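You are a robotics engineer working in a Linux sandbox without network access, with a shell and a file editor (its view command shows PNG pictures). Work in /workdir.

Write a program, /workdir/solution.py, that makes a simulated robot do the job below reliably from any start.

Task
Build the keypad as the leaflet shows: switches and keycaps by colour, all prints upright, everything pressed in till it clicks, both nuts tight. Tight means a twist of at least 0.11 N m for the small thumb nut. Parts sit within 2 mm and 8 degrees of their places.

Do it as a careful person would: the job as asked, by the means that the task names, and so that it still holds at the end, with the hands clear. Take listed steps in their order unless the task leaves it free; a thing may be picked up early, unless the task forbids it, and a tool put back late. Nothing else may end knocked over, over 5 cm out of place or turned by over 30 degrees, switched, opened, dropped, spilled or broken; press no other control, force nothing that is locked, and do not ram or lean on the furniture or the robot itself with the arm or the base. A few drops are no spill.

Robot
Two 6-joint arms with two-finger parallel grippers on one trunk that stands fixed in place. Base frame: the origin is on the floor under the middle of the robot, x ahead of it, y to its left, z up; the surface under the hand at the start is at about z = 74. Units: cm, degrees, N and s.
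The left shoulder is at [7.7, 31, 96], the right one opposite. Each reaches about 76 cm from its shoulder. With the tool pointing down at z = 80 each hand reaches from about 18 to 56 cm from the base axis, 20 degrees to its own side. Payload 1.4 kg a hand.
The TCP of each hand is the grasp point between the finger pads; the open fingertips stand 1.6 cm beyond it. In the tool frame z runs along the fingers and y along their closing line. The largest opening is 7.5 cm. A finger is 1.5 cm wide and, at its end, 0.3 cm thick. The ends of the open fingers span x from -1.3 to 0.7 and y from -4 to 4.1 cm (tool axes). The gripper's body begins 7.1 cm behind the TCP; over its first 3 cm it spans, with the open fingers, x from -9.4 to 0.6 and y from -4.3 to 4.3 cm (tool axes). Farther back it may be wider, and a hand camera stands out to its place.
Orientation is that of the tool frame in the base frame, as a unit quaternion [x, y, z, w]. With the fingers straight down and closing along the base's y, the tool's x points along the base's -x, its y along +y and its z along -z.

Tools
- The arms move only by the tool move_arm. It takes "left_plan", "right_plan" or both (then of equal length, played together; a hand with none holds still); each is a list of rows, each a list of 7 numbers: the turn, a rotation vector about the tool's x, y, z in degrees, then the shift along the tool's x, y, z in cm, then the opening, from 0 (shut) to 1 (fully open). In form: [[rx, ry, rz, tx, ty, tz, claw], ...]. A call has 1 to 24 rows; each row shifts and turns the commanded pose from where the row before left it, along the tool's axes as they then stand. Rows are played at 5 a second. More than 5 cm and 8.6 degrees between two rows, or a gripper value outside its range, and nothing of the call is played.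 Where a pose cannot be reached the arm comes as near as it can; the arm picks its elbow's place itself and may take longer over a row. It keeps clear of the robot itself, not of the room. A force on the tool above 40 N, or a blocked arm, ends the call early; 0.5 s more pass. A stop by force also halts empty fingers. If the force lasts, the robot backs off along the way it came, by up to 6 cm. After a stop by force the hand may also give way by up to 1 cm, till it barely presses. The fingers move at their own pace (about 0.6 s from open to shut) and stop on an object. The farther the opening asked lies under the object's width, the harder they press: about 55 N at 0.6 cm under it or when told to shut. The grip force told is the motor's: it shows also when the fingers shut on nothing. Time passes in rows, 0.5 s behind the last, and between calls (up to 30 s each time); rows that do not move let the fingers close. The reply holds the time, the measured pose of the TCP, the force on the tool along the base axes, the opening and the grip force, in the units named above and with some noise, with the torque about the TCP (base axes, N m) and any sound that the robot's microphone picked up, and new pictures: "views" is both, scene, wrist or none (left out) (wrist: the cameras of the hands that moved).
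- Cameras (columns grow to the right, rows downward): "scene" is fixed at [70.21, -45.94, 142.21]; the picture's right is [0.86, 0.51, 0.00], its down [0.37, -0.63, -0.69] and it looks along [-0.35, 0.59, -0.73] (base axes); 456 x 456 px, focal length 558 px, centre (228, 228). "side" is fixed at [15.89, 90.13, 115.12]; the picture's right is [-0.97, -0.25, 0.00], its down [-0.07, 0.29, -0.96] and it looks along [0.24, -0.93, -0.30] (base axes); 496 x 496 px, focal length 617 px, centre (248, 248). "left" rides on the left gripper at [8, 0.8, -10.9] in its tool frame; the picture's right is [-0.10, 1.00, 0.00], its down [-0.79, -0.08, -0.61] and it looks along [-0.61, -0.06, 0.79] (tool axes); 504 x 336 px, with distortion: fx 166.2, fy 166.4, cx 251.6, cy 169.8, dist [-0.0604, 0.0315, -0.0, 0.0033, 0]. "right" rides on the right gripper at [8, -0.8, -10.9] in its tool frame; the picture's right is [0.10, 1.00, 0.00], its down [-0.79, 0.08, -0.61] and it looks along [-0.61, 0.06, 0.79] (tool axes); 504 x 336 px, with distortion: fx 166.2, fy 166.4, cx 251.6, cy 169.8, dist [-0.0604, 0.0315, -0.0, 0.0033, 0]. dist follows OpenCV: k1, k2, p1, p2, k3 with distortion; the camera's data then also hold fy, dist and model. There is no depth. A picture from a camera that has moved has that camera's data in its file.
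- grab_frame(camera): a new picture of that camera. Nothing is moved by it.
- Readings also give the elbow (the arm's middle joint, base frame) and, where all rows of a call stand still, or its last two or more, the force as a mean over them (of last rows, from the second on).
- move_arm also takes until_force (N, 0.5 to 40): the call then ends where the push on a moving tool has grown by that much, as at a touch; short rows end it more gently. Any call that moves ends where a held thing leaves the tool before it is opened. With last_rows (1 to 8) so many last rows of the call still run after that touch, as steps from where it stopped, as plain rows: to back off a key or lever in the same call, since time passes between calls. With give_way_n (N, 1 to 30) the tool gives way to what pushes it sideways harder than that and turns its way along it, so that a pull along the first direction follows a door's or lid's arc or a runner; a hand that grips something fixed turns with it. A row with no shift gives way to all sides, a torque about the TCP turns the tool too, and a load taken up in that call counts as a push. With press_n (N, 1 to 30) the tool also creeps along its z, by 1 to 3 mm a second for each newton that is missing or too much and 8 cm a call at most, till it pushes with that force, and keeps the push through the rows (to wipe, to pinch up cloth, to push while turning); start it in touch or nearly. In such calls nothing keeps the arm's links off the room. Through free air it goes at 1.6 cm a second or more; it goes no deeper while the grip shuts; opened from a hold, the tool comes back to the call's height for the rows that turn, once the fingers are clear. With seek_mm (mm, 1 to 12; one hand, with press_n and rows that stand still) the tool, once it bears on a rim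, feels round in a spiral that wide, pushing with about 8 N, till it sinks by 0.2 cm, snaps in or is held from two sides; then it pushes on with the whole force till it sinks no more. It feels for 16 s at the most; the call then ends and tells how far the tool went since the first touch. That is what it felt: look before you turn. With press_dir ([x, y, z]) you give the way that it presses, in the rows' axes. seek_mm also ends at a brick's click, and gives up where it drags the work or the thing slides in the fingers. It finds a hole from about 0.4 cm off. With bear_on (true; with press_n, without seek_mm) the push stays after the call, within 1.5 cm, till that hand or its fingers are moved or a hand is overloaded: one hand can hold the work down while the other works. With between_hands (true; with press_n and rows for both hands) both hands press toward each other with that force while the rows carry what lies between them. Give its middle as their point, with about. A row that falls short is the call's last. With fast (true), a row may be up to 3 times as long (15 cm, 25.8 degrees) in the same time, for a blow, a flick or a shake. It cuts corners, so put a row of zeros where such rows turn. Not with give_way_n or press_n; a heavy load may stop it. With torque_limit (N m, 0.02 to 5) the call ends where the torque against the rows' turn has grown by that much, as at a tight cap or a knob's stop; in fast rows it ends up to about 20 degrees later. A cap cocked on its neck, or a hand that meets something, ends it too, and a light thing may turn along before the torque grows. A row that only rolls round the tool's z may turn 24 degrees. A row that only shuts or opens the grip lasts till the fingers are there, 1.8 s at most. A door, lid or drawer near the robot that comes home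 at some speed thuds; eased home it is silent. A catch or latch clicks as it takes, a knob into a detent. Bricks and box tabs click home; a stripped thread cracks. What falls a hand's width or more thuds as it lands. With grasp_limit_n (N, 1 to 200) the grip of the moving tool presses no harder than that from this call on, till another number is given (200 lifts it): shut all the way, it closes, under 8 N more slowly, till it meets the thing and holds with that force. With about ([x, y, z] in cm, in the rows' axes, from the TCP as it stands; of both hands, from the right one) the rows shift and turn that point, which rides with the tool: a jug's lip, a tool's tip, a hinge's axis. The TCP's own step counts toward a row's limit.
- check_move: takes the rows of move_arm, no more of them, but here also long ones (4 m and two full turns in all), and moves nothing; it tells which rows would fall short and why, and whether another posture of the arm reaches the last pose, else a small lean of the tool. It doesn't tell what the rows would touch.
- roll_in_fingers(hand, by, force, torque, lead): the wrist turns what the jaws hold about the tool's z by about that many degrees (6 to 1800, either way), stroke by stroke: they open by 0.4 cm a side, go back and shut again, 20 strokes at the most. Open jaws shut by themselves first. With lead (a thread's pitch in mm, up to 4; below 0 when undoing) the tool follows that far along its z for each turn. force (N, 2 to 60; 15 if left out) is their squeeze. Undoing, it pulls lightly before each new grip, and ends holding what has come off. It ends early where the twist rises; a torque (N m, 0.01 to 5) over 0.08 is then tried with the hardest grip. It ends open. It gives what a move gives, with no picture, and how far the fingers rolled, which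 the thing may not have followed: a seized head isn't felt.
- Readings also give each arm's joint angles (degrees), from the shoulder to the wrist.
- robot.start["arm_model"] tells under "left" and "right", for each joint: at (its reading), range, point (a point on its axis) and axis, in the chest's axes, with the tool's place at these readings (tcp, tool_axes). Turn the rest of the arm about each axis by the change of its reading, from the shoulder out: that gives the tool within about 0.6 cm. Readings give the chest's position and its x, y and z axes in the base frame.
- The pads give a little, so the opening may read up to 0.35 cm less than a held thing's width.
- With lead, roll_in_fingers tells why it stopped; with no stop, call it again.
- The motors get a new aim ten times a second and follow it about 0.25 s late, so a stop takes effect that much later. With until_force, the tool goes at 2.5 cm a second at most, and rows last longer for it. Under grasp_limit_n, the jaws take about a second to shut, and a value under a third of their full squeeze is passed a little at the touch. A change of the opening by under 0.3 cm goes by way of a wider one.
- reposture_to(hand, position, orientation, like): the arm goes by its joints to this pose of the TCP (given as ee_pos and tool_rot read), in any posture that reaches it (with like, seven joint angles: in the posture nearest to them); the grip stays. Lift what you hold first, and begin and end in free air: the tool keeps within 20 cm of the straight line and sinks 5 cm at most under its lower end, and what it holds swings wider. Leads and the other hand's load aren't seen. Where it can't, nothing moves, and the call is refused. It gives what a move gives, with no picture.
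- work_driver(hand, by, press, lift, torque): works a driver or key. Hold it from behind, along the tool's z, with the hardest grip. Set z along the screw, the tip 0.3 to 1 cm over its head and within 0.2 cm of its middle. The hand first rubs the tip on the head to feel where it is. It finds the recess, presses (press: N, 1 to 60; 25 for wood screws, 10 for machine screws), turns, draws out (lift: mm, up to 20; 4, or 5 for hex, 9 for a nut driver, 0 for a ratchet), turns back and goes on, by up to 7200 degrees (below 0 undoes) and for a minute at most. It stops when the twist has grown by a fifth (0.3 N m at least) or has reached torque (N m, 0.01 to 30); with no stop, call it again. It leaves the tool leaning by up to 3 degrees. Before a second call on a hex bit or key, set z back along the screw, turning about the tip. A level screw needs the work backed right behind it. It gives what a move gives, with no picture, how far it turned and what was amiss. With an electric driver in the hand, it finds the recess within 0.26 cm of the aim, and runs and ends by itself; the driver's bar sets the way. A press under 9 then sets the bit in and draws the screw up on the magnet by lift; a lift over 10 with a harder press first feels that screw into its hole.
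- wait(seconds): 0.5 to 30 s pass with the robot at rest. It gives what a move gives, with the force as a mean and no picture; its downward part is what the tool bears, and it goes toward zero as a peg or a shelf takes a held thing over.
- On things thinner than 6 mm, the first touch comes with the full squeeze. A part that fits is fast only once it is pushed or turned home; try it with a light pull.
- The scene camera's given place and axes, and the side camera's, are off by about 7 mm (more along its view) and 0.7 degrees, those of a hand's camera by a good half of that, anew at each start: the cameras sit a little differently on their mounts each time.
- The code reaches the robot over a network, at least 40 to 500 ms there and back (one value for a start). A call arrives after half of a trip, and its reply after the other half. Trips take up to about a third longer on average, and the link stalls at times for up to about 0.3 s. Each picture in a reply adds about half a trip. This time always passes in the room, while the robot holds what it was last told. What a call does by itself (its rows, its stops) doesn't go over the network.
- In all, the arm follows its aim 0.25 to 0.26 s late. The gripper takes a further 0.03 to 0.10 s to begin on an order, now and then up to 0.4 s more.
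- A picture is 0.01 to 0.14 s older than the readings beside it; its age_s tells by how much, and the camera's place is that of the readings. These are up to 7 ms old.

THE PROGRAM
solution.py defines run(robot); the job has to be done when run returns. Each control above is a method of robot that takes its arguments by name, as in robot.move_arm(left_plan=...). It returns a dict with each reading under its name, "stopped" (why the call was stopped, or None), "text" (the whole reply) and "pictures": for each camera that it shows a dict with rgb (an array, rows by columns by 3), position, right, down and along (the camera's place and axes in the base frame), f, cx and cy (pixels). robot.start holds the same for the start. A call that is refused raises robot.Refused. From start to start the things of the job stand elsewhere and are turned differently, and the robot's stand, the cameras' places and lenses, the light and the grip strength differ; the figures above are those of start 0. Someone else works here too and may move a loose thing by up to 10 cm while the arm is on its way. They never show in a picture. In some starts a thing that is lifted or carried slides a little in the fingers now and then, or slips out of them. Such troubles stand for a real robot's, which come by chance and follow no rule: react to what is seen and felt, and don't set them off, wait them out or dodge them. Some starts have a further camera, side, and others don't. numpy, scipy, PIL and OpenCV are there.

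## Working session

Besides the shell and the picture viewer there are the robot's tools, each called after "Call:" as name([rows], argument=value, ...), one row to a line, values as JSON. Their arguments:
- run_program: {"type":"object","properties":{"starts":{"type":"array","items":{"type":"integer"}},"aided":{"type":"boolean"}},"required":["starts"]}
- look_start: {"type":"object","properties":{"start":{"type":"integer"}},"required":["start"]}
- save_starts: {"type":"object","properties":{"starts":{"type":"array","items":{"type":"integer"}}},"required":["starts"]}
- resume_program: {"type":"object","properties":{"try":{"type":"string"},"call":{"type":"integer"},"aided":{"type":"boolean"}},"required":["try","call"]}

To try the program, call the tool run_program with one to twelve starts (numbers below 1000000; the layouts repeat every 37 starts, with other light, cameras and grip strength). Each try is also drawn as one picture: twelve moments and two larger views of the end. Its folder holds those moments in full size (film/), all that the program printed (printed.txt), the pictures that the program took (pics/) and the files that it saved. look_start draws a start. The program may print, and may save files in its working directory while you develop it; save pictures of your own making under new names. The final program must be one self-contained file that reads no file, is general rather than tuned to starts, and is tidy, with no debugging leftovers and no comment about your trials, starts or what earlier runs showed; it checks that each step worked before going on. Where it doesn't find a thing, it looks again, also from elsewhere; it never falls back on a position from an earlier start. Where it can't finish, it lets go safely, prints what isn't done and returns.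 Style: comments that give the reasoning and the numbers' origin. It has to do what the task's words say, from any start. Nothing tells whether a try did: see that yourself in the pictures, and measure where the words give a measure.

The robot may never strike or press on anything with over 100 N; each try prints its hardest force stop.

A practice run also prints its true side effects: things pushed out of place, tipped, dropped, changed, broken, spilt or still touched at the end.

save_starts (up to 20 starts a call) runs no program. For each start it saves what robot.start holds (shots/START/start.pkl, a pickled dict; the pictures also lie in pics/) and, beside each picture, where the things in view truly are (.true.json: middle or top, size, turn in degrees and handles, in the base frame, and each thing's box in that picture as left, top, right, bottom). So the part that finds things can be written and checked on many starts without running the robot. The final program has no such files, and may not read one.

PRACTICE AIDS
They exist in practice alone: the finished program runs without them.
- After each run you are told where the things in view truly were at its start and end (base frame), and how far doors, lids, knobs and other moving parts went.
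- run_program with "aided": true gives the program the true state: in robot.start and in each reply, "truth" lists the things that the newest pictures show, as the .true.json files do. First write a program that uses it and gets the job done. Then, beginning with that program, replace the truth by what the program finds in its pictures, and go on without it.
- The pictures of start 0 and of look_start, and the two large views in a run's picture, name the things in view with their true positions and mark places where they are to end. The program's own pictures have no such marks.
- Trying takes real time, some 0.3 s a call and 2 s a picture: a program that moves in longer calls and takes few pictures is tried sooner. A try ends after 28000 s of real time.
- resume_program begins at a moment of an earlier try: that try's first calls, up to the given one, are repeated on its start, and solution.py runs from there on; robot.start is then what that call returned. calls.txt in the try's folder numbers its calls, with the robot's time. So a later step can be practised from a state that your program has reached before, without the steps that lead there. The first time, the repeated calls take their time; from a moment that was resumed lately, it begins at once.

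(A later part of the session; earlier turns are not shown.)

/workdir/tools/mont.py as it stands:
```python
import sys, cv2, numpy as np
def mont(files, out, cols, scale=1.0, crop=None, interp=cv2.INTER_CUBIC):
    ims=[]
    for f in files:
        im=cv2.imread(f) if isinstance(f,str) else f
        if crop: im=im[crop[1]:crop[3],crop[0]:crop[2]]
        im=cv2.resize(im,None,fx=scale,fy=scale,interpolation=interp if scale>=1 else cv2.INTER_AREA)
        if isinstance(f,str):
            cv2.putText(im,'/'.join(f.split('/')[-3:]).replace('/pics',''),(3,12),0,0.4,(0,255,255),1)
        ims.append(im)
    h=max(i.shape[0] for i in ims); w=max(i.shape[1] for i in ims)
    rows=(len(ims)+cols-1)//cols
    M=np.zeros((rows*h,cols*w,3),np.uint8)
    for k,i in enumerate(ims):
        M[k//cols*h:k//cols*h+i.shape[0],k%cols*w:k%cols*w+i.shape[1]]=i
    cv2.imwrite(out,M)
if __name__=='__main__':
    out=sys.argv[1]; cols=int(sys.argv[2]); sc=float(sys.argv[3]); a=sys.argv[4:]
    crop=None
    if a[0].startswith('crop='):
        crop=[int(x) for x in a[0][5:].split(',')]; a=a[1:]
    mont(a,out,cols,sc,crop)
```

```bash
cd /workdir; cat tools/replay.py tools/lib.py; cat tools/show.py; cat runs/026_start19/printed.txt | head -30; ls runs/026_start19
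```

```text
from lib import *
import types
def load(run):
    D=pickle.load(open(f'/workdir/runs/{run}/dev.pkl','rb')); s=int(run.split('start')[1])
    st=pickle.load(open(f'/workdir/shots/{s%37}/start.pkl','rb')); st.update(D['model'])
    return D,{n:Arm(FakeRobot(st),n) for n in('left','right')}
def restore(S,arms):
    a=arms[S['arm']]; a.errors=S['errors'].copy(); a.table_colour=S['table']; a.read=Pose(*S['read']); a.joints=S['joints']; a.opening=S['opening']; a.slip=S['slip']; a.aim=a.read
    pic=dict(rgb=cv2.imdecode(S['png'],1),f=S['focal'][0],fy=S['focal'][1],cx=S['centre'][0],cy=S['centre'][1],dist=S['lens'])
    sh=Shot(pic,a); sh.slip=S['slip']; sh.locate(); return a,sh
def things_of(S):
    out=[]
    for k,c,p,R,v,_ in S['things']:
        t=Thing(k,Pose(p,R),c); t.votes=v; out.append(t)
    return out
def bench_of(D,arms,S=None):
    S=S or D['shots'][-1]
    for s in D['shots']:
        if s['n']<=S['n']: arms[s['arm']].errors=s['errors'].copy()
    te=Terrain(); te.bound=D['bound']; te.edge=15
    inward=te.STEP*ndimage.distance_transform_edt(te.bound>TABLE+1.5); te.likely=np.minimum(te.bound,TABLE+2+1.6*inward)
    T=things_of(S); pad=[t for t in T if t.kind=='base'][0]
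    return types.SimpleNamespace(arms=list(arms.values()),terrain=te,pad=pad,world=types.SimpleNamespace(things=T),allows=lambda *a:True)
import glob,pickle,sys,json,time,os
sys.path.insert(0,'/workdir/tools')
from mont import mont
for f in sorted(glob.glob('/workdir/src/*.py')): exec(compile(open(f).read(),f,'exec'))
np.set_printoptions(precision=2, suppress=True, linewidth=170)
exec(open('/workdir/exp/dbg.py').read())
class FakeRobot:
    def __init__(s,start): s.start=start
"""python show.py RUN n n n ... : shots with the map drawn in -> /tmp/show.png"""
from replay import *
D,arms=load(sys.argv[1]); ims=[]
if len(sys.argv)==2: print([(s['n'],s['arm'][0],s['hold'] and s['hold'][0]) for s in D['shots']]); sys.exit()
crop=eval(os.environ.get('CROP','(92,0,412,240)')); sc=int(os.environ.get('SC',2))
for n in map(int,sys.argv[2:]):
    S=min(D['shots'],key=lambda s:abs(s['n']-n)); a,sh=restore(S,arms)
    items=[(t.shape,t.pose,(0,255,255)) for t in things_of(S)] if os.environ.get('MAP','1')=='1' else []
    if S['hold'] and os.environ.get('HOLD','1')=='1': items.append((SHAPES[S['hold'][0]],sh.pose*a.mount.inv()*Pose(*S['hold'][2:])))
    im=np.ascontiguousarray(draw(sh,items,sc,crop)); cv2.putText(im,str(S['n']),(5,20),0,0.7,(0,0,255),2); ims.append(im)
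k=int(os.environ.get('COLS',2)); ims+=[ims[0]*0]*(-len(ims)%k)
cv2.imwrite('/tmp/show.png',np.vstack([np.hstack(ims[i:i+k]) for i in range(0,len(ims),k)]))
GAVE UP board green
Not finished: the green board would not go in: no hand can bring the board to its place. Still to do: green board, white plate, brass nut, brass nut, navy display, purple controller, blue switch, green switch, yellow switch, orange switch, red switch, white switch, blue cap, green cap, yellow cap, orange cap, red cap, white cap, black knob, black knob
calls.txt
dev.pkl
film
film.png
log.txt
pics
printed.txt
solution.py
```

```bash
cd /workdir; python tools/rep.py 026 | cut -c1-700; grep -n "level\|IN board\|IN plate\|set down" runs/026_start*/log.txt | cut -c1-200 | head -70
```

```text
14 BoR1 PlR9 NuL1 scr2016+ NuR2s scr2016+ DiR1p* CoR5(pop)p*p*p*p*p* scr2000(pop)+ scr2000+ SbL13 SgR1p* SyL9 CbR15pp* CgR17(pop)p* CyR16pp*ppp (pop) [n 791 t 1270 real 2250 cpu 62 loose 2]
17 BoL1 PlR5 NuL1 scr2088+ NuR39!(finds no hole)v scr2088+ DiL1v CoL4p* SbL5(pop)p* SgL8 SyL4 CbL2 CgL1 CyL41!(finds no hole)vpp*ppp (pop) [n 811 t 1560 real 2731 cpu 63 loose 1]
19 !(as they should)!(to its place)!(to its place)!(to its place)!(to its place)!(to its place)!(to its place)!(to its place)GAVEUP:board green  [n 51 t 102 real 194 cpu 31 loose 0]
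22 BoL1v PlR7 NuL1v scr2088+ NuL4 scr2088+ DiL1p* CoL2(pop)p*p*pppp*p* scr2000(pop)+ scr2000- scr2000+ SbL2p* SgL1p* SyL43!(finds no hole)vp* CbL1ppp CgL1pp* CyL1p*ppp (pop)(pop) [n 914 t 1744 real 3081 cpu 85 loose 2]
24 BoR13 PlR2 NuL1 scr2016+ NuR1s scr232 scr464 scr696 scr928 scr1160 scr1392 scr1624 scr1856 GAVEUP:nut brass DiR7p* CoR8(pop)p*p*p*p* scr2000+ scr2464+ SbL1p* SgL5p* SyL2!(where it was)ppp CbR1p* CgR21(pop)(pop)pp* CyL14v!(where it was)pp*ppp (pop) [n 949 t 1441 real 2701 cpu 99 loose 2]
28 BoL3 PlL1 NuL3 scr2088+ NuR3 GAVEUP:nut brass DiL4!(where it was)s!(points another way)v!(where it was)s!(points another way) CoR8 SbL3 SgL7p* SyL3 CbR23(pop)p* CgL14pp* CyL13vpp*ppp (pop) [n 710 t 1074 real 1794 cpu 65 loose 1]
31 BoL3 PlL13!!!(on its way)s NuL1!(where it was) scr2016+ NuL1v scr232 scr464 scr696 scr928 scr1160 scr1392 scr1624 scr1856 GAVEUP:nut brass DiL1v CoL2 SbL7p* SgL4 SyL1p* CbL1v CgL14 CyL1ppp (pop)(pop) [n 748 t 1203 real 2235 cpu 81 loose 1]
47 BoL1 PlL1 NuL1v!(where it was)s scr2088+ NuL1ss scr2016+ DiL7p* CoL17vp*pppp* SbL6(pop)(pop)ppp SgL1(pop)p* SyL2ppp CbL4ppp CgL40v!(finds no hole)vppp (pop)v!(finds no hole)v [n 955 t 1592 real 3088 cpu 76 loose 3]
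53 BoR1ssssss PlL1v NuL4 scr2088+ NuR10 scr2088+ DiL1p* CoL1(pop)p*p*p*p*p* scr2000(pop)+ scr2000+ SbL1p* SgL4 SyL6 CbL6 CgL1 CyL1ppp (pop)(pop)(pop) [n 755 t 1295 real 2271 cpu 89 loose 2]
71 BoR1v PlR1 NuR14 scr2160+ NuL3 scr2016+ DiR3v CoL13v SbL1ppp SgR5p* SyL1!(where it was)sppp CbR5p* CgR2v CyR14ppp (pop) [n 759 t 1196 real 2225 cpu 71 loose 1]
74 BoL1 PlR1 NuL2 scr2016+ NuR9 scr2088+ DiR1p* CoL1(pop)vp*p*p*p* scr2000(pop)+ scr2000+ SbL44(pop)!(finds no hole)vp* SgL1p* SyL13ppp CbR17p* CgR24(pop)p* CyR1  [n 909 t 1507 real 3092 cpu 64 loose 1]
81 BoR1 PlL9 PlL1!(on its studs) NuL1 scr2176+ NuR14s scr2088+ DiL1v CoL2 SbL1p* SgL5p* SyL8v CbL1 CgL3v(pop)ppp CyL1(pop)vppp (pop)(pop) [n 729 t 1301 real 2410 cpu 70 loose 3]
runs/026_start14/log.txt:20:  IN board right residual [-0.05 -0.02 -0.2 ] [-0.08  0.02  0.19] [n 58 t 107 real 179 cpu 17 loose 0]
runs/026_start14/log.txt:21:  level [126, 125, 126] 0.88 [-0.02 -0.08  0.03 -0.02 -0.08  0.05]
runs/026_start14/log.txt:41:  IN plate right residual [-0.23 -0.03 -0.01] [-0.22  0.03 -0.05] [n 92 t 156 real 253 cpu 22 loose 0]
runs/026_start14/log.txt:42:  level [248, 248, 248] 0.94 [ 0.08  0.03 -0.03  0.01  0.03 -0.07]
runs/026_start17/log.txt:22:  IN board left residual [ 0.04 -0.06 -0.27] [-0.04 -0.05  0.27] [n 55 t 129 real 189 cpu 21 loose 0]
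runs/026_start17/log.txt:23:  level [142, 146, 146] 0.90 [-0.03 -0.04  0.01 -0.06 -0.03  0.05]
runs/026_start17/log.txt:40:  IN plate right residual [0.14 0.09 0.24] [ 0.11 -0.09 -0.26] [n 93 t 195 real 278 cpu 26 loose 0]
runs/026_start17/log.txt:41:  level [324, 323, 325] 0.93 [-0.02 -0.06  0.09 -0.08 -0.05  0.05]
runs/026_start17/log.txt:146:  set down [40.96 -14.44 73.88 yaw 90.1 tilt 0.6] [n 281 t 605 real 1116 cpu 38 loose 0]
runs/026_start17/log.txt:194:  set down [48.61 23.62 73.80 yaw 90.0 tilt 0.4] [n 397 t 875 real 1599 cpu 46 loose 0]
runs/026_start17/log.txt:403:  set down [33.03 -3.40 74.20 yaw 60.3 tilt 0.3] [n 723 t 1433 real 2544 cpu 60 loose 0]
runs/026_start22/log.txt:14:  set down [35.71 13.48 75.94 yaw 1.8 tilt 0.7] [n 50 t 127 real 188 cpu 28 loose 0]
runs/026_start22/log.txt:25:  IN board left residual [ 0.07  0.02 -0.21] [-0.07  0.03  0.21] [n 76 t 172 real 250 cpu 33 loose 0]
runs/026_start22/log.txt:26:  level [158, 106, 157] 0.82 [-0.    0.09 -0.04 -0.07  0.09  0.12]
runs/026_start22/log.txt:44:  IN plate right residual [ 0.17 -0.06 -0.02] [ 0.17  0.06 -0.03] [n 111 t 236 real 342 cpu 37 loose 0]
runs/026_start22/log.txt:45:  level [288, 199, 259] 0.76 [-0.   -0.09 -0.05 -0.04 -0.09  0.03]
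runs/026_start22/log.txt:53:  set down [30.93 -3.82 73.90 yaw 29.7 tilt 1.3] [n 132 t 274 real 392 cpu 41 loose 0]
runs/026_start22/log.txt:349:  set down [42.64 13.59 73.89 yaw -0.3 tilt 0.7] [n 725 t 1452 real 2619 cpu 75 loose 0]
runs/026_start24/log.txt:31:  IN board right residual [-0.17 -0.13 -0.05] [-0.17  0.13 -0.  ] [n 69 t 140 real 280 cpu 37 loose 0]
runs/026_start24/log.txt:32:  level [174, 173, 174] 0.88 [-0.02  0.1   0.13 -0.08  0.1  -0.02]
runs/026_start24/log.txt:46:  IN plate right residual [0.05 0.07 0.13] [ 0.05 -0.07 -0.13] [n 98 t 180 real 340 cpu 41 loose 0]
runs/026_start24/log.txt:47:  level [350, 350, 350] 0.92 [ 0.03 -0.05  0.04  0.01 -0.05 -0.03]
runs/026_start24/log.txt:416:  set down [42.37 13.91 73.69 yaw 0.6 tilt 0.7] [n 826 t 1291 real 2423 cpu 95 loose 1]
runs/026_start28/log.txt:22:  IN board left residual [ 0.03 -0.13 -0.2 ] [-0.03 -0.13  0.2 ] [n 61 t 115 real 197 cpu 19 loose 0]
runs/026_start28/log.txt:23:  level [144, 147, 146] 0.90 [-0.06  0.01 -0.01 -0.06  0.01 -0.01]
runs/026_start28/log.txt:35:  IN plate left residual [ 0.04 -0.08 -0.01] [-0.04 -0.08 -0.01] [n 88 t 153 real 255 cpu 24 loose 0]
runs/026_start28/log.txt:36:  level [353, 353, 288] 0.93 [ 0.05  0.02  0.02  0.02  0.02 -0.01]
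runs/026_start28/log.txt:115:  set down [42.13 22.35 74.04 yaw -150.2 tilt 1.0] [n 262 t 472 real 849 cpu 43 loose 0]
runs/026_start28/log.txt:330:  set down [31.42 4.91 74.04 yaw 0.0 tilt 0.2] [n 598 t 935 real 1568 cpu 62 loose 0]
runs/026_start31/log.txt:21:  IN board left residual [-0.06  0.21 -0.19] [-0.06 -0.21  0.2 ] [n 59 t 116 real 196 cpu 17 loose 0]
runs/026_start31/log.txt:22:  level [154, 153, 105] 0.87 [-0.07  0.06  0.08 -0.03  0.06  0.02]
runs/026_start31/log.txt:58:  IN plate left residual [-0.27 -0.04  0.19] [ 0.21 -0.04 -0.26] [n 119 t 209 real 331 cpu 29 loose 0]
runs/026_start31/log.txt:59:  level [317, 316, 317] 0.93 [ 0.03 -0.05  0.    0.04 -0.05 -0.03]
runs/026_start31/log.txt:113:  set down [42.02 22.06 73.98 yaw -0.5 tilt 1.1] [n 247 t 467 real 812 cpu 42 loose 0]
runs/026_start31/log.txt:188:  set down [33.03 -4.82 74.06 yaw -119.8 tilt 0.2] [n 410 t 745 real 1366 cpu 63 loose 0]
runs/026_start31/log.txt:301:  set down [42.10 22.03 73.93 yaw -0.5 tilt 0.8] [n 590 t 1001 real 1827 cpu 74 loose 0]
runs/026_start47/log.txt:19:  IN board left residual [ 0.08 -0.09 -0.2 ] [-0.08 -0.09  0.19] [n 58 t 118 real 175 cpu 17 loose 0]
runs/026_start47/log.txt:20:  level [132, 131, 130] 0.76 [-0.07 -0.1  -0.18 -0.01 -0.1   0.2 ]
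runs/026_start47/log.txt:33:  IN plate left residual [-0.1  -0.15  0.08] [ 0.1  -0.15 -0.08] [n 87 t 162 real 250 cpu 24 loose 0]
runs/026_start47/log.txt:34:  level [353, 352, 353] 0.93 [ 0.02 -0.   -0.05 -0.01 -0.   -0.  ]
runs/026_start47/log.txt:42:  set down [31.04 6.09 74.11 yaw 0.1 tilt 0.6] [n 108 t 196 real 300 cpu 29 loose 0]
runs/026_start47/log.txt:168:  set down [35.36 6.85 74.08 yaw -30.4 tilt 0.0] [n 391 t 774 real 1493 cpu 53 loose 0]
runs/026_start47/log.txt:341:  set down [31.31 5.80 74.12 yaw -0.8 tilt 0.6] [n 684 t 1186 real 2200 cpu 65 loose 2]
runs/026_start47/log.txt:403:  set down [40.73 14.15 73.94 yaw -0.7 tilt 1.0] [n 778 t 1334 real 2567 cpu 68 loose 2]
runs/026_start47/log.txt:439:  set down [31.74 6.26 74.02 yaw -0.3 tilt 0.7] [n 841 t 1419 real 2700 cpu 72 loose 3]
runs/026_start47/log.txt:501:  set down [40.69 14.25 74.00 yaw -0.5 tilt 0.9] [n 935 t 1567 real 3049 cpu 74 loose 3]
runs/026_start53/log.txt:30:  IN board right residual [ 0.2   0.15 -0.09] [ 0.22 -0.15  0.  ] [n 97 t 172 real 241 cpu 24 loose 0]
runs/026_start53/log.txt:31:  level [187, 151, 144] 0.85 [-0.   -0.05 -0.1  -0.03 -0.05 -0.03]
runs/026_start53/log.txt:39:  set down [36.31 12.90 75.90 yaw 5.8 tilt 0.9] [n 123 t 229 real 328 cpu 48 loose 0]
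runs/026_start53/log.txt:51:  IN plate left residual [ 0.06 -0.    0.  ] [-0.06 -0.   -0.  ] [n 153 t 273 real 390 cpu 52 loose 0]
runs/026_start53/log.txt:52:  level [309, 310, 309] 0.93 [ 0.   -0.01 -0.06  0.01 -0.01 -0.05]
runs/026_start71/log.txt:12:  set down [44.24 -0.03 75.76 yaw 16.7 tilt 0.7] [n 50 t 106 real 187 cpu 26 loose 0]
runs/026_start71/log.txt:24:  IN board right residual [ 0.08  0.05 -0.12] [-0.1   0.05  0.1 ] [n 79 t 149 real 251 cpu 31 loose 0]
runs/026_start71/log.txt:25:  level [149, 150, 148] 0.78 [-0.06  0.06 -0.1  -0.07  0.06 -0.11]
runs/026_start71/log.txt:38:  IN plate right residual [-0.04 -0.07  0.08] [-0.02  0.07 -0.09] [n 110 t 190 real 317 cpu 36 loose 0]
runs/026_start71/log.txt:39:  level [322, 323, 321] 0.93 [ 0.12 -0.01 -0.04  0.   -0.05  0.06]
runs/026_start71/log.txt:158:  set down [37.38 -0.15 73.87 yaw 119.9 tilt 1.0] [n 353 t 660 real 1312 cpu 50 loose 0]
runs/026_start71/log.txt:186:  set down [38.94 12.65 74.00 yaw 29.7 tilt 0.8] [n 405 t 740 real 1417 cpu 53 loose 0]
runs/026_start71/log.txt:329:  set down [39.36 -11.76 73.86 yaw -0.6 tilt 0.6] [n 632 t 1038 real 1932 cpu 67 loose 0]
runs/026_start74/log.txt:18:  IN board left residual [ 0.02 -0.   -0.34] [0.02 0.01 0.34] [n 56 t 114 real 178 cpu 18 loose 0]
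runs/026_start74/log.txt:19:  level [162, 164, 159] 0.74 [-0.05 -0.   -0.   -0.02  0.    0.25]
runs/026_start74/log.txt:31:  IN plate right residual [-0.05  0.09  0.11] [-0.05 -0.09 -0.11] [n 87 t 158 real 244 cpu 24 loose 0]
runs/026_start74/log.txt:32:  level [314, 315, 314] 0.93 [ 0.01 -0.11  0.05  0.02 -0.11  0.12]
runs/026_start74/log.txt:148:  set down [29.97 -3.40 74.05 yaw 0.0 tilt 0.8] [n 343 t 681 real 1239 cpu 39 loose 1]
runs/026_start74/log.txt:302:  set down [39.35 16.10 73.83 yaw -0.3 tilt 1.1] [n 618 t 1105 real 2243 cpu 52 loose 1]
runs/026_start81/log.txt:20:  IN board right residual [ 0.13  0.24 -0.32] [ 0.3  -0.24  0.17] [n 54 t 121 real 192 cpu 23 loose 0]
runs/026_start81/log.txt:21:  level [150, 127, 94] 0.68 [ 0.07  0.01 -0.07  0.07  0.02  0.15]
runs/026_start81/log.txt:41:  IN plate left residual [ 0.05  0.05 -0.25] [ 0.17 -0.05  0.18] [n 90 t 181 real 282 cpu 27 loose 0]
runs/026_start81/log.txt:42:  level [194, 158, 289] 0.76 [0.02 0.22 1.31 0.07 0.1  0.04]
runs/026_start81/log.txt:55:  IN plate left residual [0.09 0.13 0.03] [ 0.08 -0.12 -0.06] [n 118 t 223 real 344 cpu 31 loose 0]
```

```bash
cd /workdir; for s in 14 24 28 74 81; do echo "== $s"; awk '/^PART (blue|green|yellow) cap/{f=1} /^KEYS/{f=0} f' runs/026_start$s/log.txt | grep -B2 -A2 "pop" | cut -c1-170; done
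```

```text
== 14
     .. pressed F [-0.1 -1.   3.6] at [-4.88 -1.58  4.95] in the step:  | waiting: 
     .. eased F [0.  0.7 1.7] at [-4.91 -1.55  4.97] in the step:  | waiting: 
     .. opened F [1.5 0.7 1.6] at [-4.83 -1.48  4.8 ] in the step: heard: pop | waiting: 
  lowered 0 [ 0.08 -0.21 -0.14] [ 0.1  -0.   -0.01]
   poke 8 blue cap [-0.13 -0.01 -0.2 ] F [-0.3 -0.4  8.3]  [n 630 t 1064 real 1855 cpu 57 loose 2]
== 24
  pad [35.07 -3.93 74.04 yaw -93.6 tilt 0.1] (0.89, 164) slip [-0.24 -0.07 -0.02] [ 0.1  -0.09  0.03] [n 758 t 1198 real 2232 cpu 91 loose 1]
  in hand  0.69 0.69 11 [ 0.17  0.01 -0.3 ] [ 0.04  0.01 -0.  ]
   ref aim [-0.02 -0.35] at [-0.04 -0.11  0.  ] F 2.50 heard: pop
   tap aim [0. 0.] at [-0.04 -0.02 -0.13] F -0.20 heard: snap
   tap aim [0.02 0.03] at [-0.09 -0.06 -0.14] F 1.50 
--
   tap aim [-0.1  0.1] at [-0.11 -0.02 -0.05] F 1.50 
   tap aim [0.12 0.07] at [-0.02 -0.02 -0.11] F 2.00 
   tap aim [0.12 0.07] at [-0.16  0.13 -0.18] F 2.30 heard: pop
   tap aim [0.12 0.07] at [-0.11  0.13 -0.15] F 2.20 
   tap aim [0.12 0.07] at [-0.02  0.04 -0.18] F 2.00 
== 28
   tap aim [-0.1  -0.03] at [-0.19 -0.02 -0.07] F 1.70 
   tap aim [0.   0.15] at [-0.02  0.14 -0.06] F 1.90 
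   tap aim [-0.08 -0.03] at [ 0.09  0.23 -0.14] F 1.40 heard: pop
   tap aim [-0.08 -0.03] at [ 0.11  0.22 -0.25] F 0.80 heard: snap
  IN blue cap right residual [-0.1   0.21  0.09] [-0.21  0.13 -0.06] [n 510 t 819 real 1376 cpu 57 loose 0]
== 74
     .. pressed F [-0.7 -1.   0.9] at [-4.88 -1.66  5.06] in the step:  | waiting: 
     .. eased F [ 0.  -2.4  0.9] at [-4.87 -1.62  5.08] in the step:  | waiting: 
     .. opened F [-0.7 -1.5  0.6] at [-4.92 -1.63  5.09] in the step: heard: pop | waiting: 
  lowered 0 [-0.05 -0.04 -0.04] [-0.07 -0.01 -0.02]
   poke 8 blue cap [ 0.01  0.06 -0.17] F [1.  0.6 9.4] heard: snap [n 819 t 1382 real 2831 cpu 60 loose 2]
== 81
   tap aim [-0.02  0.05] at [ 0.12  0.12 -0.23] F 1.60 
   press sunk 0.28 of 0.19 F [ 0.9 -0.5  7.4] 
   press 13 [ 1.1  0.  13.5] heard: snap, pop, pop
  IN green cap left residual [0.13 0.1  0.47] [-0.   -0.09 -0.49] [n 642 t 1182 real 2230 cpu 65 loose 1]
     .. pressed F [ 1.1  0.  13.5] at [-2.7 -1.6  4.6] in the step: heard: snap, pop, pop | waiting: 
     .. eased F [-1.   0.2  1.3] at [-2.79 -1.63  4.87] in the step:  | waiting: 
     .. opened F [-0.9  1.  -0.4] at [-2.69 -1.64  4.68] in the step:  | waiting: 
--
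   poke 8 yellow cap [ 0.09  0.04 -0.02] F [ 1.3 -0.8  8.9]  [n 699 t 1264 real 2360 cpu 69 loose 2]
   poke 14 yellow cap [0.13 0.07 0.15] F [ 0.5  0.  14. ]  [n 700 t 1266 real 2363 cpu 69 loose 2]
   poke 20 yellow cap [ 0.17 -0.    0.35] F [ 0.4 -0.7 18.8] heard: pop [n 701 t 1268 real 2366 cpu 69 loose 3]
     .. pressed F [ 0.4 -0.7 18.8] at [-0.93 -1.49  5.45] in the step: heard: pop | waiting: 
     .. eased F [ 1.3 -0.8  4.7] at [-1.01 -1.39  5.94] in the step:  | waiting: 
  TRUTH [('yellow keycap', [-1.0, -1.5], 3.1, 0, 0)] base [52.2 10.1] 176
```

```bash
cd /workdir; for s in 14 17 22 24 28 31 53 71 74 81; do echo "== $s"; awk '/^PART (blue|green|yellow) cap/{f=1} /^KEYS/{f=0} f' runs/026_start$s/log.txt | grep  "snap\|^  IN\|TRUTH" | cut -c1-140; done
```

```text
== 14
  IN blue cap right residual [0.   0.13 0.1 ] [-0.13 -0.   -0.1 ] [n 623 t 1056 real 1840 cpu 57 loose 0]
   poke 14 blue cap [-0.13  0.03 -0.06] F [-0.7 -1.1 14.6] heard: snap [n 631 t 1066 real 1858 cpu 57 loose 1]
     .. pressed F [-0.7 -1.1 14.6] at [-4.86 -1.23  5.83] in the step: heard: snap | waiting: 
  TRUTH [('blue keycap', [-4.8, -1.5], 3.1, -1, 0)] base [38.8 -8.9] -92
   tap aim [0. 0.] at [ 0.01 -0.03 -0.16] F 3.20 heard: snap
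  IN green cap right residual [-0.08  0.1   0.12] [-0.1 -0.1 -0.1] [n 680 t 1135 real 2004 cpu 59 loose 0]
   poke 8 green cap [ 0.06  0.05 -0.13] F [-0.6 -0.2  9. ] heard: snap [n 688 t 1144 real 2017 cpu 59 loose 0]
     .. pressed F [-0.6 -0.2  9. ] at [-3.06 -1.58  5.93] in the step: heard: snap | waiting: 
  TRUTH [('green keycap', [-2.8, -1.5], 3.1, -2, 0)] base [38.8 -8.9] -92
  IN yellow cap right residual [-0.16  0.07  0.11] [-0.16 -0.07 -0.11] [n 735 t 1209 real 2154 cpu 61 loose 0]
   poke 14 yellow cap [ 0.11 -0.08 -0.08] F [-1.  -0.9 14.2] heard: snap [n 744 t 1220 real 2170 cpu 61 loose 0]
     .. pressed F [-1.  -0.9 14.2] at [-1.34 -1.69  5.85] in the step: heard: snap | waiting: 
  TRUTH [('yellow keycap', [-0.9, -1.5], 3.1, -1, 0)] base [38.8 -8.9] -92
== 17
   press 13 [-1.8  0.  11.6] heard: snap
  IN blue cap left residual [-0.04 -0.02  0.28] [ 0.02  0.08 -0.28] [n 599 t 1220 real 2148 cpu 56 loose -1]
     .. pressed F [-1.8  0.  11.6] at [-4.75 -1.76  4.89] in the step: heard: snap | waiting: 
  TRUTH [('blue keycap', [-4.8, -1.6], 3.1, 0, 0)] base [39.7  8.7] -102
   press 13 [-0.8 -0.1 11.7] heard: snap
  IN green cap left residual [-0.2  -0.12  0.27] [ 0.24 -0.13 -0.23] [n 628 t 1267 real 2222 cpu 58 loose -1]
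     .. pressed F [-0.8 -0.1 11.7] at [-2.69 -1.61  4.76] in the step: heard: snap | waiting: 
  TRUTH [('green keycap', [-2.8, -1.5], 3.1, 0, 0)] base [39.7  8.7] -102
  IN yellow cap left residual [-0.09  0.09  0.2 ] [-0.09 -0.09 -0.2 ] [n 751 t 1478 real 2615 cpu 62 loose 0]
   poke 14 yellow cap [ 0.33 -0.29  0.06] F [ 0.3 -0.3 13.3] heard: snap [n 764 t 1496 real 2638 cpu 62 loose 0]
     .. pressed F [ 0.3 -0.3 13.3] at [-1.39 -1.99  5.71] in the step: heard: snap | waiting: 
  TRUTH [('yellow keycap', [-0.9, -1.5], 3.1, -3, 0)] base [39.7  8.7] -102
== 22
  IN blue cap left residual [ 0.05 -0.03  0.1 ] [-0.08 -0.03 -0.08] [n 788 t 1554 real 2775 cpu 80 loose 0]
  TRUTH [('blue keycap', [-4.7, -1.4], 3.3, 1, 0)] base [35.8 12.9] -89
  IN green cap left residual [-0.06 -0.03  0.07] [ 0.06 -0.03 -0.07] [n 821 t 1607 real 2848 cpu 81 loose 1]
   poke 14 green cap [ 0.06  0.19 -0.02] F [-0.5  2.1 15.4] heard: snap [n 833 t 1624 real 2870 cpu 82 loose 1]
     .. pressed F [-0.5  2.1 15.4] at [-2.45 -1.59  5.79] in the step: heard: snap | waiting: 
  TRUTH [('green keycap', [-2.8, -1.5], 3.1, 0, 0)] base [35.8 12.9] -89
  IN yellow cap left residual [-0.09 -0.06  0.1 ] [ 0.09 -0.06 -0.1 ] [n 855 t 1658 real 2923 cpu 83 loose 1]
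   poke 8 yellow cap [ 0.34  0.09 -0.13] F [-0.5  0.5  9.8] heard: snap [n 862 t 1669 real 2938 cpu 83 loose 1]
     .. pressed F [-0.5  0.5  9.8] at [-0.63 -1.9   5.89] in the step: heard: snap | waiting: 
  TRUTH [('yellow keycap', [-0.9, -1.5], 3.1, -1, 0)] base [35.8 12.9] -89
== 24
  IN blue cap right residual [-0.02  0.03  0.07] [-0.02 -0.03 -0.07] [n 731 t 1166 real 2182 cpu 89 loose 1]
   poke 8 blue cap [ 0.14  0.11 -0.04] F [0.5 0.5 5.9] heard: snap [n 743 t 1178 real 2200 cpu 89 loose 1]
     .. pressed F [0.5 0.5 5.9] at [-4.82 -1.66  5.81] in the step: heard: snap | waiting: 
  TRUTH [('blue keycap', [-4.8, -1.5], 3.1, 0, 0)] base [36.  -2.2] -90
   tap aim [0. 0.] at [-0.04 -0.02 -0.13] F -0.20 heard: snap
   tap aim [0.12 0.07] at [-0.04  0.05 -0.24] F 1.80 heard: snap
  IN green cap right residual [-0.05  0.06  0.05] [-0.05 -0.06 -0.05] [n 794 t 1250 real 2361 cpu 92 loose 1]
     .. pressed F [-1.4 -0.4  1.8] at [-2.97 -1.48  4.99] in the step: heard: snap | waiting: 
   poke 14 green cap [ 0.15 -0.06  0.06] F [ 0.6  0.9 13.1] heard: snap [n 803 t 1260 real 2377 cpu 92 loose 1]
     .. pressed F [ 0.6  0.9 13.1] at [-3.11 -1.72  5.71] in the step: heard: snap | waiting: 
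  TRUTH [('green keycap', [-2.9, -1.5], 3.1, -6, 0)] base [36.  -2.2] -90
  IN yellow cap left residual [-0.11 -0.2   0.07] [ 0.11 -0.2  -0.07] [n 881 t 1362 real 2561 cpu 98 loose 1]
   poke 14 yellow cap [ 0.08 -0.07 -0.1 ] F [-1.2 -0.7 15. ] heard: snap [n 895 t 1377 real 2586 cpu 98 loose 1]
     .. pressed F [-1.2 -0.7 15. ] at [-0.76 -1.79  5.87] in the step: heard: snap | waiting: 
  TRUTH [('yellow keycap', [-0.9, -1.5], 3.1, 0, 0)] base [36.  -2.2] -90
== 28
   tap aim [-0.08 -0.03] at [ 0.11  0.22 -0.25] F 0.80 heard: snap
  IN blue cap right residual [-0.1   0.21  0.09] [-0.21  0.13 -0.06] [n 510 t 819 real 1376 cpu 57 loose 0]
     .. pressed F [1.2 1.  0.8] at [-4.92 -1.94  5.38] in the step: heard: snap | waiting: 
   poke 8 blue cap [ 0.15  0.11 -0.13] F [2.  1.3 9.5] heard: snap [n 520 t 830 real 1392 cpu 57 loose 0]
     .. pressed F [2.  1.3 9.5] at [-4.87 -1.49  5.97] in the step: heard: snap | waiting: 
  TRUTH [('blue keycap', [-4.8, -1.6], 3.1, 0, 0)] base [41.4  4.3] -87
  IN green cap left residual [-0.05 -0.02  0.1 ] [ 0.06 -0.02 -0.09] [n 566 t 895 real 1514 cpu 59 loose 0]
   poke 14 green cap [ 0.19 -0.16 -0.01] F [-0.7 -0.3 12.7] heard: snap [n 576 t 906 real 1528 cpu 60 loose 0]
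     .. pressed F [-0.7 -0.3 12.7] at [-2.83 -1.71  5.82] in the step: heard: snap | waiting: 
  TRUTH [('green keycap', [-2.9, -1.6], 3.1, 0, 0)] base [41.4  4.3] -87
  IN yellow cap left residual [-0.02 -0.06  0.08] [ 0.02 -0.06 -0.08] [n 654 t 1010 real 1704 cpu 64 loose 0]
   poke 14 yellow cap [0.18 0.05 0.01] F [ 0.9  0.3 15. ] heard: snap [n 664 t 1021 real 1718 cpu 64 loose 0]
     .. pressed F [ 0.9  0.3 15. ] at [-0.74 -1.74  5.76] in the step: heard: snap | waiting: 
  TRUTH [('yellow keycap', [-1.0, -1.6], 3.1, -1, 0)] base [41.4  4.3] -87
== 31
   press 13 [ 0.1 -0.3 13. ] heard: snap
  IN blue cap left residual [-0.09 -0.03  0.31] [ 0.09 -0.04 -0.31] [n 613 t 1032 real 1882 cpu 75 loose -1]
     .. pressed F [ 0.1 -0.3 13. ] at [-4.81 -1.52  4.87] in the step: heard: snap | waiting: 
  TRUTH [('blue keycap', [-4.7, -1.6], 3.1, 1, 0)] base [42.4 10.2] -90
   press 13 [ 0.2  0.4 13.1] heard: snap
  IN green cap left residual [-0.18 -0.16  0.33] [ 0.23 -0.17 -0.3 ] [n 662 t 1102 real 2046 cpu 78 loose -1]
     .. pressed F [ 0.2  0.4 13.1] at [-2.93 -1.62  4.86] in the step: heard: snap | waiting: 
  TRUTH [('green keycap', [-2.8, -1.5], 3.1, 0, 0)] base [42.4 10.2] -90
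   press 13 [ 0.6  0.4 14.2] heard: snap
  IN yellow cap left residual [-0.2  -0.13  0.35] [ 0.2  -0.14 -0.34] [n 692 t 1138 real 2109 cpu 79 loose -1]
     .. pressed F [ 0.6  0.4 14.2] at [-0.82 -1.61  4.77] in the step: heard: snap | waiting: 
  TRUTH [('yellow keycap', [-0.9, -1.5], 3.1, 1, 0)] base [42.4 10.2] -90
== 53
   tap aim [-0.02  0.02] at [-0.04 -0.08 -0.22] F 2.70 heard: snap
  IN blue cap left residual [0.08 0.09 0.05] [ 0.08 -0.09 -0.05] [n 644 t 1156 real 2040 cpu 84 loose -1]
  TRUTH [('blue keycap', [-4.8, -1.6], 3.1, 0, 0)] base [37.2 12.2] -86
   press 13 [ 0.4 -1.3 12.7] heard: snap
  IN green cap left residual [-0.32 -0.15  0.27] [ 0.32 -0.15 -0.27] [n 669 t 1190 real 2098 cpu 86 loose -1]
     .. pressed F [ 0.4 -1.3 12.7] at [-2.54 -1.62  4.7 ] in the step: heard: snap | waiting: 
  TRUTH [('green keycap', [-2.9, -1.6], 3.1, 0, 0)] base [37.2 12.2] -86
   press 13 [ 0.   0.1 11.8] heard: snap
  IN yellow cap left residual [-0.24 -0.17  0.25] [ 0.24 -0.17 -0.25] [n 695 t 1225 real 2159 cpu 88 loose -1]
     .. pressed F [ 0.   0.1 11.8] at [-0.68 -1.65  4.71] in the step: heard: snap | waiting: 
  TRUTH [('yellow keycap', [-1.0, -1.6], 3.1, 0, 0)] base [37.2 12.2] -86
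== 71
   ref aim [-0.09  0.34] at [0.01 0.39 0.12] F 2.10 heard: snap
  IN blue cap right residual [-0.1  -0.17  0.2 ] [-0.17 -0.16 -0.17] [n 607 t 1008 real 1887 cpu 64 loose 0]
   poke 8 blue cap [ 0.17  0.08 -0.02] F [0.2 0.5 8.9] heard: snap [n 614 t 1016 real 1899 cpu 64 loose 0]
     .. pressed F [0.2 0.5 8.9] at [-4.97 -1.51  5.86] in the step: heard: snap | waiting: 
  TRUTH [('blue keycap', [-4.8, -1.6], 3.1, -4, 0)] base [44.7 -1.2] 104
   press 13 [ 0.3  0.4 13.8] heard: snap
  IN green cap right residual [-0.06  0.08  0.4 ] [ 0.06  0.08 -0.4 ] [n 657 t 1070 real 2000 cpu 68 loose -1]
     .. pressed F [ 0.3  0.4 13.8] at [-2.83 -1.45  4.63] in the step: heard: snap | waiting: 
  TRUTH [('green keycap', [-2.9, -1.6], 3.1, 0, 0)] base [44.7 -1.2] 104
   press sunk 0.36 of 0.19 F [-1.4 -0.6  5.7] heard: snap
  IN yellow cap right residual [-0.12  0.11  0.29] [ 0.16  0.11 -0.27] [n 708 t 1143 real 2146 cpu 70 loose -1]
     .. pressed F [-1.4 -0.6  5.7] at [-1.17 -1.41  4.98] in the step: heard: snap | waiting: 
  TRUTH [('yellow keycap', [-1.0, -1.6], 3.1, 0, 0)] base [44.7 -1.2] 104
== 74
  IN blue cap right residual [-0.02  0.14  0.1 ] [-0.14  0.04 -0.09] [n 811 t 1372 real 2819 cpu 60 loose 1]
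   poke 8 blue cap [ 0.01  0.06 -0.17] F [1.  0.6 9.4] heard: snap [n 819 t 1382 real 2831 cpu 60 loose 2]
     .. pressed F [1.  0.6 9.4] at [-4.84 -1.36  5.98] in the step: heard: snap | waiting: 
  TRUTH [('blue keycap', [-4.8, -1.6], 3.1, 0, 0)] base [35.6  3.5] -77
   ref aim [ 0.08 -0.34] at [ 0.03 -0.13 -0.08] F 2.40 heard: snap
  IN green cap right residual [-0.2   0.17  0.07] [-0.2  -0.17 -0.06] [n 877 t 1466 real 3025 cpu 62 loose 1]
   poke 8 green cap [ 0.07  0.13 -0.14] F [-1.   0.4  9.5] heard: snap [n 886 t 1477 real 3039 cpu 62 loose 1]
     .. pressed F [-1.   0.4  9.5] at [-3.1  -1.77  5.91] in the step: heard: snap | waiting: 
  TRUTH [('green keycap', [-2.8, -1.6], 3.1, -3, 0)] base [35.6  3.5] -77
  IN yellow cap right residual [-0.06 -0.04  0.04] [-0.06  0.04 -0.05] [n 909 t 1507 real 3092 cpu 64 loose 1]
== 81
   tap aim [0. 0.] at [-0.04 -0.08 -0.36] F 4.00 heard: snap
  IN blue cap left residual [-0.03  0.1   0.3 ] [ 0.11 -0.03 -0.3 ] [n 590 t 1105 real 2106 cpu 61 loose -1]
  TRUTH [('blue keycap', [-4.8, -1.4], 3.1, 0, 0)] base [52.2 10.1] 176
   press 13 [ 1.1  0.  13.5] heard: snap, pop, pop
  IN green cap left residual [0.13 0.1  0.47] [-0.   -0.09 -0.49] [n 642 t 1182 real 2230 cpu 65 loose 1]
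     .. pressed F [ 1.1  0.  13.5] at [-2.7 -1.6  4.6] in the step: heard: snap, pop, pop | waiting: 
  TRUTH [('green keycap', [-2.9, -1.5], 3.1, -1, 0)] base [52.2 10.1] 176
   press 13 [ 1.9  0.1 12.4] heard: snap
  IN yellow cap left residual [ 0.03 -0.01  0.42] [-0.02  0.01 -0.42] [n 691 t 1254 real 2345 cpu 69 loose 1]
     .. pressed F [ 1.9  0.1 12.4] at [-0.83 -1.48  4.73] in the step: heard: snap | waiting: 
  TRUTH [('yellow keycap', [-1.0, -1.5], 3.1, 0, 0)] base [52.2 10.1] 176
```

```bash
cd /workdir; for s in 14 17 22 24 28 31 47 53 71 74 81; do echo "== $s"; grep "plan .*\(cap\|switch\)" runs/026_start$s/log.txt | awk '{printf "%s%s:%s,%s,%s,%s%s | ", substr($2,1,1),substr($3,1,1),substr($6,1,1),$7,$8,$5,($12=="direct"?"":"v")}'; echo; done; awk '/^PART blue switch/{f=1} /^PART blue cap/{f=0} f' runs/026_start47/log.txt | cut -c1-170 | grep -v "tap aim.*[0-9] $" | head -70
```

```text
== 14
bs:l,0,0,0.02 | gs:r,0,0,0.03 | ys:l,270,8,0.54 | bc:r,90,0,0.00 | gc:r,180,8,0.47 | yc:r,180,0,0.00 | 
== 17
bs:l,0,0,0.00 | gs:l,0,0,0.00 | ys:l,90,0,0.10 | bc:l,90,8,0.57 | gc:l,0,8,0.74 | yc:l,180,8,1.10 | yc:l,180,0,0.39 | 
== 22
bs:l,0,0,0.00 | gs:l,180,0,0.00 | ys:l,0,0,0.00 | ys:l,0,0,0.00 | bc:l,0,-16,2.44 | gc:l,0,0,0.00 | yc:l,0,0,0.00 | 
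== 24
bs:l,0,0,0.00 | gs:l,0,0,0.00 | ys:l,270,0,0.00 | ys:l,0,0,0.00 | bc:r,180,0,0.00 | gc:r,180,0,0.00 | yc:l,270,0,2.50v | yc:l,0,0,0.00 | yc:l,0,0,0.00 | 
== 28
bs:l,0,0,0.03 | gs:l,180,0,0.00 | ys:l,0,0,0.12 | bc:r,90,16,1.65 | gc:l,0,8,0.55 | yc:r,0,0,2.66v | yc:l,0,0,0.00 | 
== 31
bs:l,270,0,0.00 | gs:l,0,0,0.00 | ys:l,0,0,0.00 | bc:l,0,32,3.52v | bc:l,0,0,0.00 | gc:l,0,8,0.47 | yc:l,0,0,0.00 | 
== 47
bs:l,90,-8,1.65 | gs:l,270,0,0.00 | ys:l,270,0,0.00 | bc:l,0,0,0.00 | gc:r,90,39,4.41v | gc:l,0,0,0.00 | gc:l,0,0,0.00 | yc:r,0,0,2.80v | yc:l,0,0,0.00 | yc:l,0,0,0.00 | 
== 53
bs:l,0,0,0.00 | gs:l,0,0,0.00 | ys:l,90,0,1.08 | bc:l,180,0,0.96 | gc:l,0,0,0.07 | yc:l,0,0,0.00 | 
== 71
bs:l,0,16,2.07 | gs:r,0,0,0.35 | ys:l,0,8,1.26 | ys:l,0,16,1.38 | bc:r,270,16,1.89 | gc:r,90,24,3.53v | gc:r,0,0,0.44 | yc:r,0,8,0.65 | 
== 74
bs:l,0,0,0.00 | bs:l,0,0,0.00 | gs:l,0,0,0.00 | ys:l,180,-16,1.39 | bc:r,90,8,0.72 | gc:r,180,0,0.00 | yc:r,180,-8,0.54 | 
== 81
bs:l,0,16,2.10 | gs:l,0,16,1.41 | ys:l,270,39,8.29v | ys:l,180,8,1.07 | bc:l,270,0,4.14 | gc:r,180,0,4.22v | gc:l,180,16,1.41 | yc:l,90,8,3.65v | yc:l,180,8,1.16 | 
PART blue switch [58.15 19.67 73.99 yaw 12.3 tilt 0.1] votes [0.] [n 504 t 943 real 1766 cpu 56 loose 0]
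  plan blue switch cost 1.65 left 90 -8 (0, 0, 0) direct
  identify blue switch -> blue switch 0.94 votes [0.]
  lowered 0 [-0.12 -0.15  0.01] [ 0.15 -0.05  0.09]
  grip 1.40  off [ 0.1  -0.14 -0.08] F [-1.7  0.3  0.5]
  in hand  0.90 0.90 28 [ 0.06 -0.17 -0.04] [0.06 0.01 0.  ]
  pad [47.21 7.64 74.03 yaw -91.9 tilt 0.2] (0.9, 122) slip [ 0.07 -0.06  0.05] [0.04 0.01 0.02] [n 517 t 964 real 1793 cpu 57 loose 0]
  in hand  0.74 0.74 23 [0.14 0.07 0.03] [ 0.04 -0.   -0.  ]
   ref aim [-0.35  0.01] at [-0.47 -0.06  0.01] F 3.10 
   press sunk 0.46 of 0.45 F [ 1.3 -0.6  7.6] heard: snap, pop
  IN blue switch left residual [-0.09 -0.05  0.1 ] [ 0.07 -0.05 -0.12] [n 530 t 983 real 1838 cpu 57 loose 0]
     .. pressed F [ 1.3 -0.6  7.6] at [-4.24 -1.58  4.11] in the step: heard: snap, pop | waiting: 
     .. eased F [ 0.8 -1.1  3.4] at [-4.37 -1.56  4.18] in the step:  | waiting: 
     .. opened F [ 0.8 -0.7  1.1] at [-4.33 -1.53  4.17] in the step:  | waiting: 
  lowered 0 [-0.46 -0.62 -0.02] [ 0.14 -0.11  0.2 ]
  lowered 1 [-0.05  0.11 -0.03] [-0.01  0.01  0.06]
   poke 8 blue switch [0.09 0.28 0.09] F [-0.1 -2.4  8.7]  [n 541 t 996 real 1870 cpu 57 loose 1]
   poke 14 blue switch [0.16 0.3  0.14] F [ 1.  -1.4 14.5]  [n 542 t 998 real 1873 cpu 57 loose 1]
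   poke 20 blue switch [0.21 0.35 0.21] F [ 0.1 -0.9 20.4]  [n 543 t 999 real 1877 cpu 57 loose 1]
     .. pressed F [ 0.1 -0.9 20.4] at [-4.18 -1.75  4.85] in the step:  | waiting: 
     .. eased F [ 0.2 -1.3  3.3] at [-4.33 -1.65  5.06] in the step:  | waiting: 
  TRUTH [('blue key switch', [-4.8, -1.5], 2.0, 89, 0)] base [47.1  8.7] -90
PART green switch [41.39 15.72 74.00 yaw 24.4 tilt 0.1] votes [0.] [n 546 t 1003 real 1886 cpu 58 loose 1]
  plan green switch cost 0.00 left 270 0 (0, 0, 0) direct
  identify green switch -> green switch 0.98 votes [0.]
  lowered 0 [-0.22 -0.45 -0.  ] [ 0.41 -0.25 -0.05]
  lowered 1 [-0.02  0.09 -0.15] [ 0.1  -0.06  0.03]
  grip 1.44  off [-0.1   0.06 -0.03] F [-0.4  0.2  0.8]
  in hand  0.74 0.74 20 [-0.01  0.11 -0.38] [-0.2  -0.01 -0.01]
  pad [47.21 7.64 74.03 yaw -92.0 tilt 0.2] (0.84, 127) slip [-0.07  0.02  0.12] [ 0.03  0.08 -0.  ] [n 561 t 1022 real 1911 cpu 59 loose 1]
  in hand  0.65 0.65 17 [-0.06  0.01 -0.17] [-0.01 -0.01  0.  ]
   ref aim [-0.35  0.01] at [-0.48  0.19 -0.2 ] F 3.10 
   press sunk 0.34 of 0.45 F [-0.1 -1.2  7.2] 
  IN green switch left residual [-0.03 -0.07 -0.01] [ 0.03 -0.07  0.01] [n 569 t 1033 real 1935 cpu 59 loose 1]
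     .. pressed F [-0.1 -1.2  7.2] at [-2.93 -1.61  4.05] in the step:  | waiting: 
     .. eased F [-0.2 -0.6  2.1] at [-3.07 -1.59  4.12] in the step:  | waiting: 
     .. opened F [ 1.1 -0.9  1.2] at [-3.01 -1.63  4.07] in the step:  | waiting: 
  lowered 0 [-0.45 -0.59  0.16] [ 0.25 -0.24  0.12]
  lowered 1 [-0.04 -0.03 -0.15] [-0.01 -0.03 -0.06]
   poke 8 green switch [0.24 0.04 0.04] F [-1.3 -0.6  8.9] heard: snap [n 580 t 1046 real 1963 cpu 59 loose 1]
     .. pressed F [-1.3 -0.6  8.9] at [-2.63 -1.8   5.03] in the step: heard: snap | waiting: 
     .. eased F [1.  0.1 2.9] at [-2.71 -1.82  5.12] in the step:  | waiting: 
  TRUTH [('green key switch', [-2.9, -1.5], 2.0, 89, 0)] base [47.1  8.7] -90
PART yellow switch [45.27 27.92 74.00 yaw 75.5 tilt 0.0] votes [0.] [n 583 t 1049 real 1970 cpu 59 loose 1]
  plan yellow switch cost 0.00 left 270 0 (0, 0, 0) direct
  identify yellow switch -> yellow switch 0.86 votes [0.]
  lowered 0 [ 0.04 -0.76 -0.07] [ 0.43 -0.11  0.15]
  lowered 1 [-0.12 -0.17  0.16] [ 0.23 -0.03  0.14]
  lowered 2 [-0.01 -0.3  -0.18] [0.18 0.02 0.02]
  grip 1.40  off [-0.18  0.06 -0.02] F [0.  0.7 3. ]
  in hand  0.90 0.90 26 [0.19 0.21 0.76] [ 0.04  0.04 -0.  ]
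  pad [47.22 7.62 74.03 yaw -92.0 tilt 0.1] (0.8, 126) slip [-0.04 -0.02 -0.01] [ 0.   -0.03 -0.02] [n 601 t 1072 real 2002 cpu 60 loose 1]
  in hand  0.72 0.72 21 [ 0.04  0.28 -0.02] [0.02 0.   0.  ]
   ref aim [-0.35  0.01] at [-0.34 -0.02 -0.06] F 3.10 
   press sunk 0.42 of 0.45 F [ 1.5 -2.1  8. ] heard: snap
  IN yellow switch left residual [-0.02 -0.02  0.07] [ 0.02 -0.02 -0.07] [n 610 t 1085 real 2027 cpu 60 loose 0]
     .. pressed F [ 1.5 -2.1  8. ] at [-0.99 -1.61  4.12] in the step: heard: snap | waiting: 
     .. eased F [ 1.9 -2.8  2.5] at [-1.07 -1.6   4.15] in the step:  | waiting: 
     .. opened F [ 0.1 -0.5  0.5] at [-1.11 -1.76  4.16] in the step:  | waiting: 
  lowered 0 [ 0.03 -0.16 -0.  ] [ 0.03 -0.03 -0.03]
   poke 8 yellow switch [0.09 0.02 0.01] F [ 0.7 -1.  10.3]  [n 619 t 1096 real 2044 cpu 61 loose 1]
   poke 14 yellow switch [ 0.14 -0.05  0.08] F [-0.5  0.  13.5]  [n 620 t 1097 real 2047 cpu 61 loose 1]
   poke 20 yellow switch [0.21 0.   0.15] F [ 0.1  0.  21.1]  [n 621 t 1099 real 2051 cpu 61 loose 1]
     .. pressed F [ 0.1  0.  21.1] at [-0.78 -1.73  4.92] in the step:  | waiting: 
     .. eased F [ 0.9 -1.3  4.4] at [-0.85 -1.6   5.16] in the step:  | waiting: 
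  TRUTH [('yellow key switch', [-1.0, -1.5], 2.0, 0, 0)] base [47.1  8.7] -90
```

```bash
cd /workdir; grep -n "FINGER\|^TIP\|def finger" -A3 src/d_shot.py | head -60; for s in 17 74; do echo == $s; awk '/^PART blue switch/{f=1} /^PART blue cap/{f=0} f' runs/026_start$s/log.txt | grep -B3 -A3 pop | cut -c1-170; done
```

```text
7:FINGER = np.array([(0.70, 2.09, -4.30), (0.70, 1.13, -2.01), (0.68, 0.74, -1.03), (0.68, 0.49, 0.45),
8-                   (0.70, 0.26, 1.60), (0.70, 0.01, 1.60), (-0.41, 0.0, 1.60), (-1.88, 0.03, 0.04),
9-                   (-3.94, 0.18, -2.25)])
10:FINGER_ROOT = np.array([(-4.5, 0.0, -4.0), (0.7, 0.0, -6.5), (0.7, 2.6, -6.5), (0.7, 2.3, -4.6)])
11-PALM = np.array([(0.7, -4.6, -4.8), (0.7, 4.6, -4.8), (0.7, 4.9, -8.0), (0.0, 4.0, -13.5),
12-                 (0.0, -4.0, -13.5), (0.7, -4.9, -8.0)])
13:TIP = 1.6               # the fingertips stand so far beyond the TCP, from the task
14-
15-
16:def finger(outline, opening, side):
17-    return (outline + [0, opening / 2, 0]) * [1, side, 1]
18-
19-
--
49:        outline = np.vstack([FINGER, FINGER_ROOT])
50-        for corners in (finger(outline, self.opening, -1), finger(outline, self.opening, 1), PALM):
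51-            pixels = self.pixels(self.arm.mount.inv()(corners))
52-            cv2.fillPoly(clear, [np.round(pixels * 16).astype(np.int32)], 0, shift=4)
== 17
== 74
   press sunk 0.19 of 0.45 F [-0.7  0.1  9.7] 
   tap aim [ 0.15 -0.03] at [ 0.05  0.05 -0.27] F 5.60 
   press sunk 0.19 of 0.45 F [-0.4 -0.1  8.7] 
   tap aim [-0.05 -0.15] at [ 0.    0.02 -0.27] F 5.00 heard: pop
   press sunk 0.20 of 0.45 F [-0.5 -0.2  8.6] 
   tap aim [-0.05 -0.15] at [ 0.01  0.01 -0.28] F 6.60 
   press sunk 0.20 of 0.45 F [-0.6  0.   8.6] 
```

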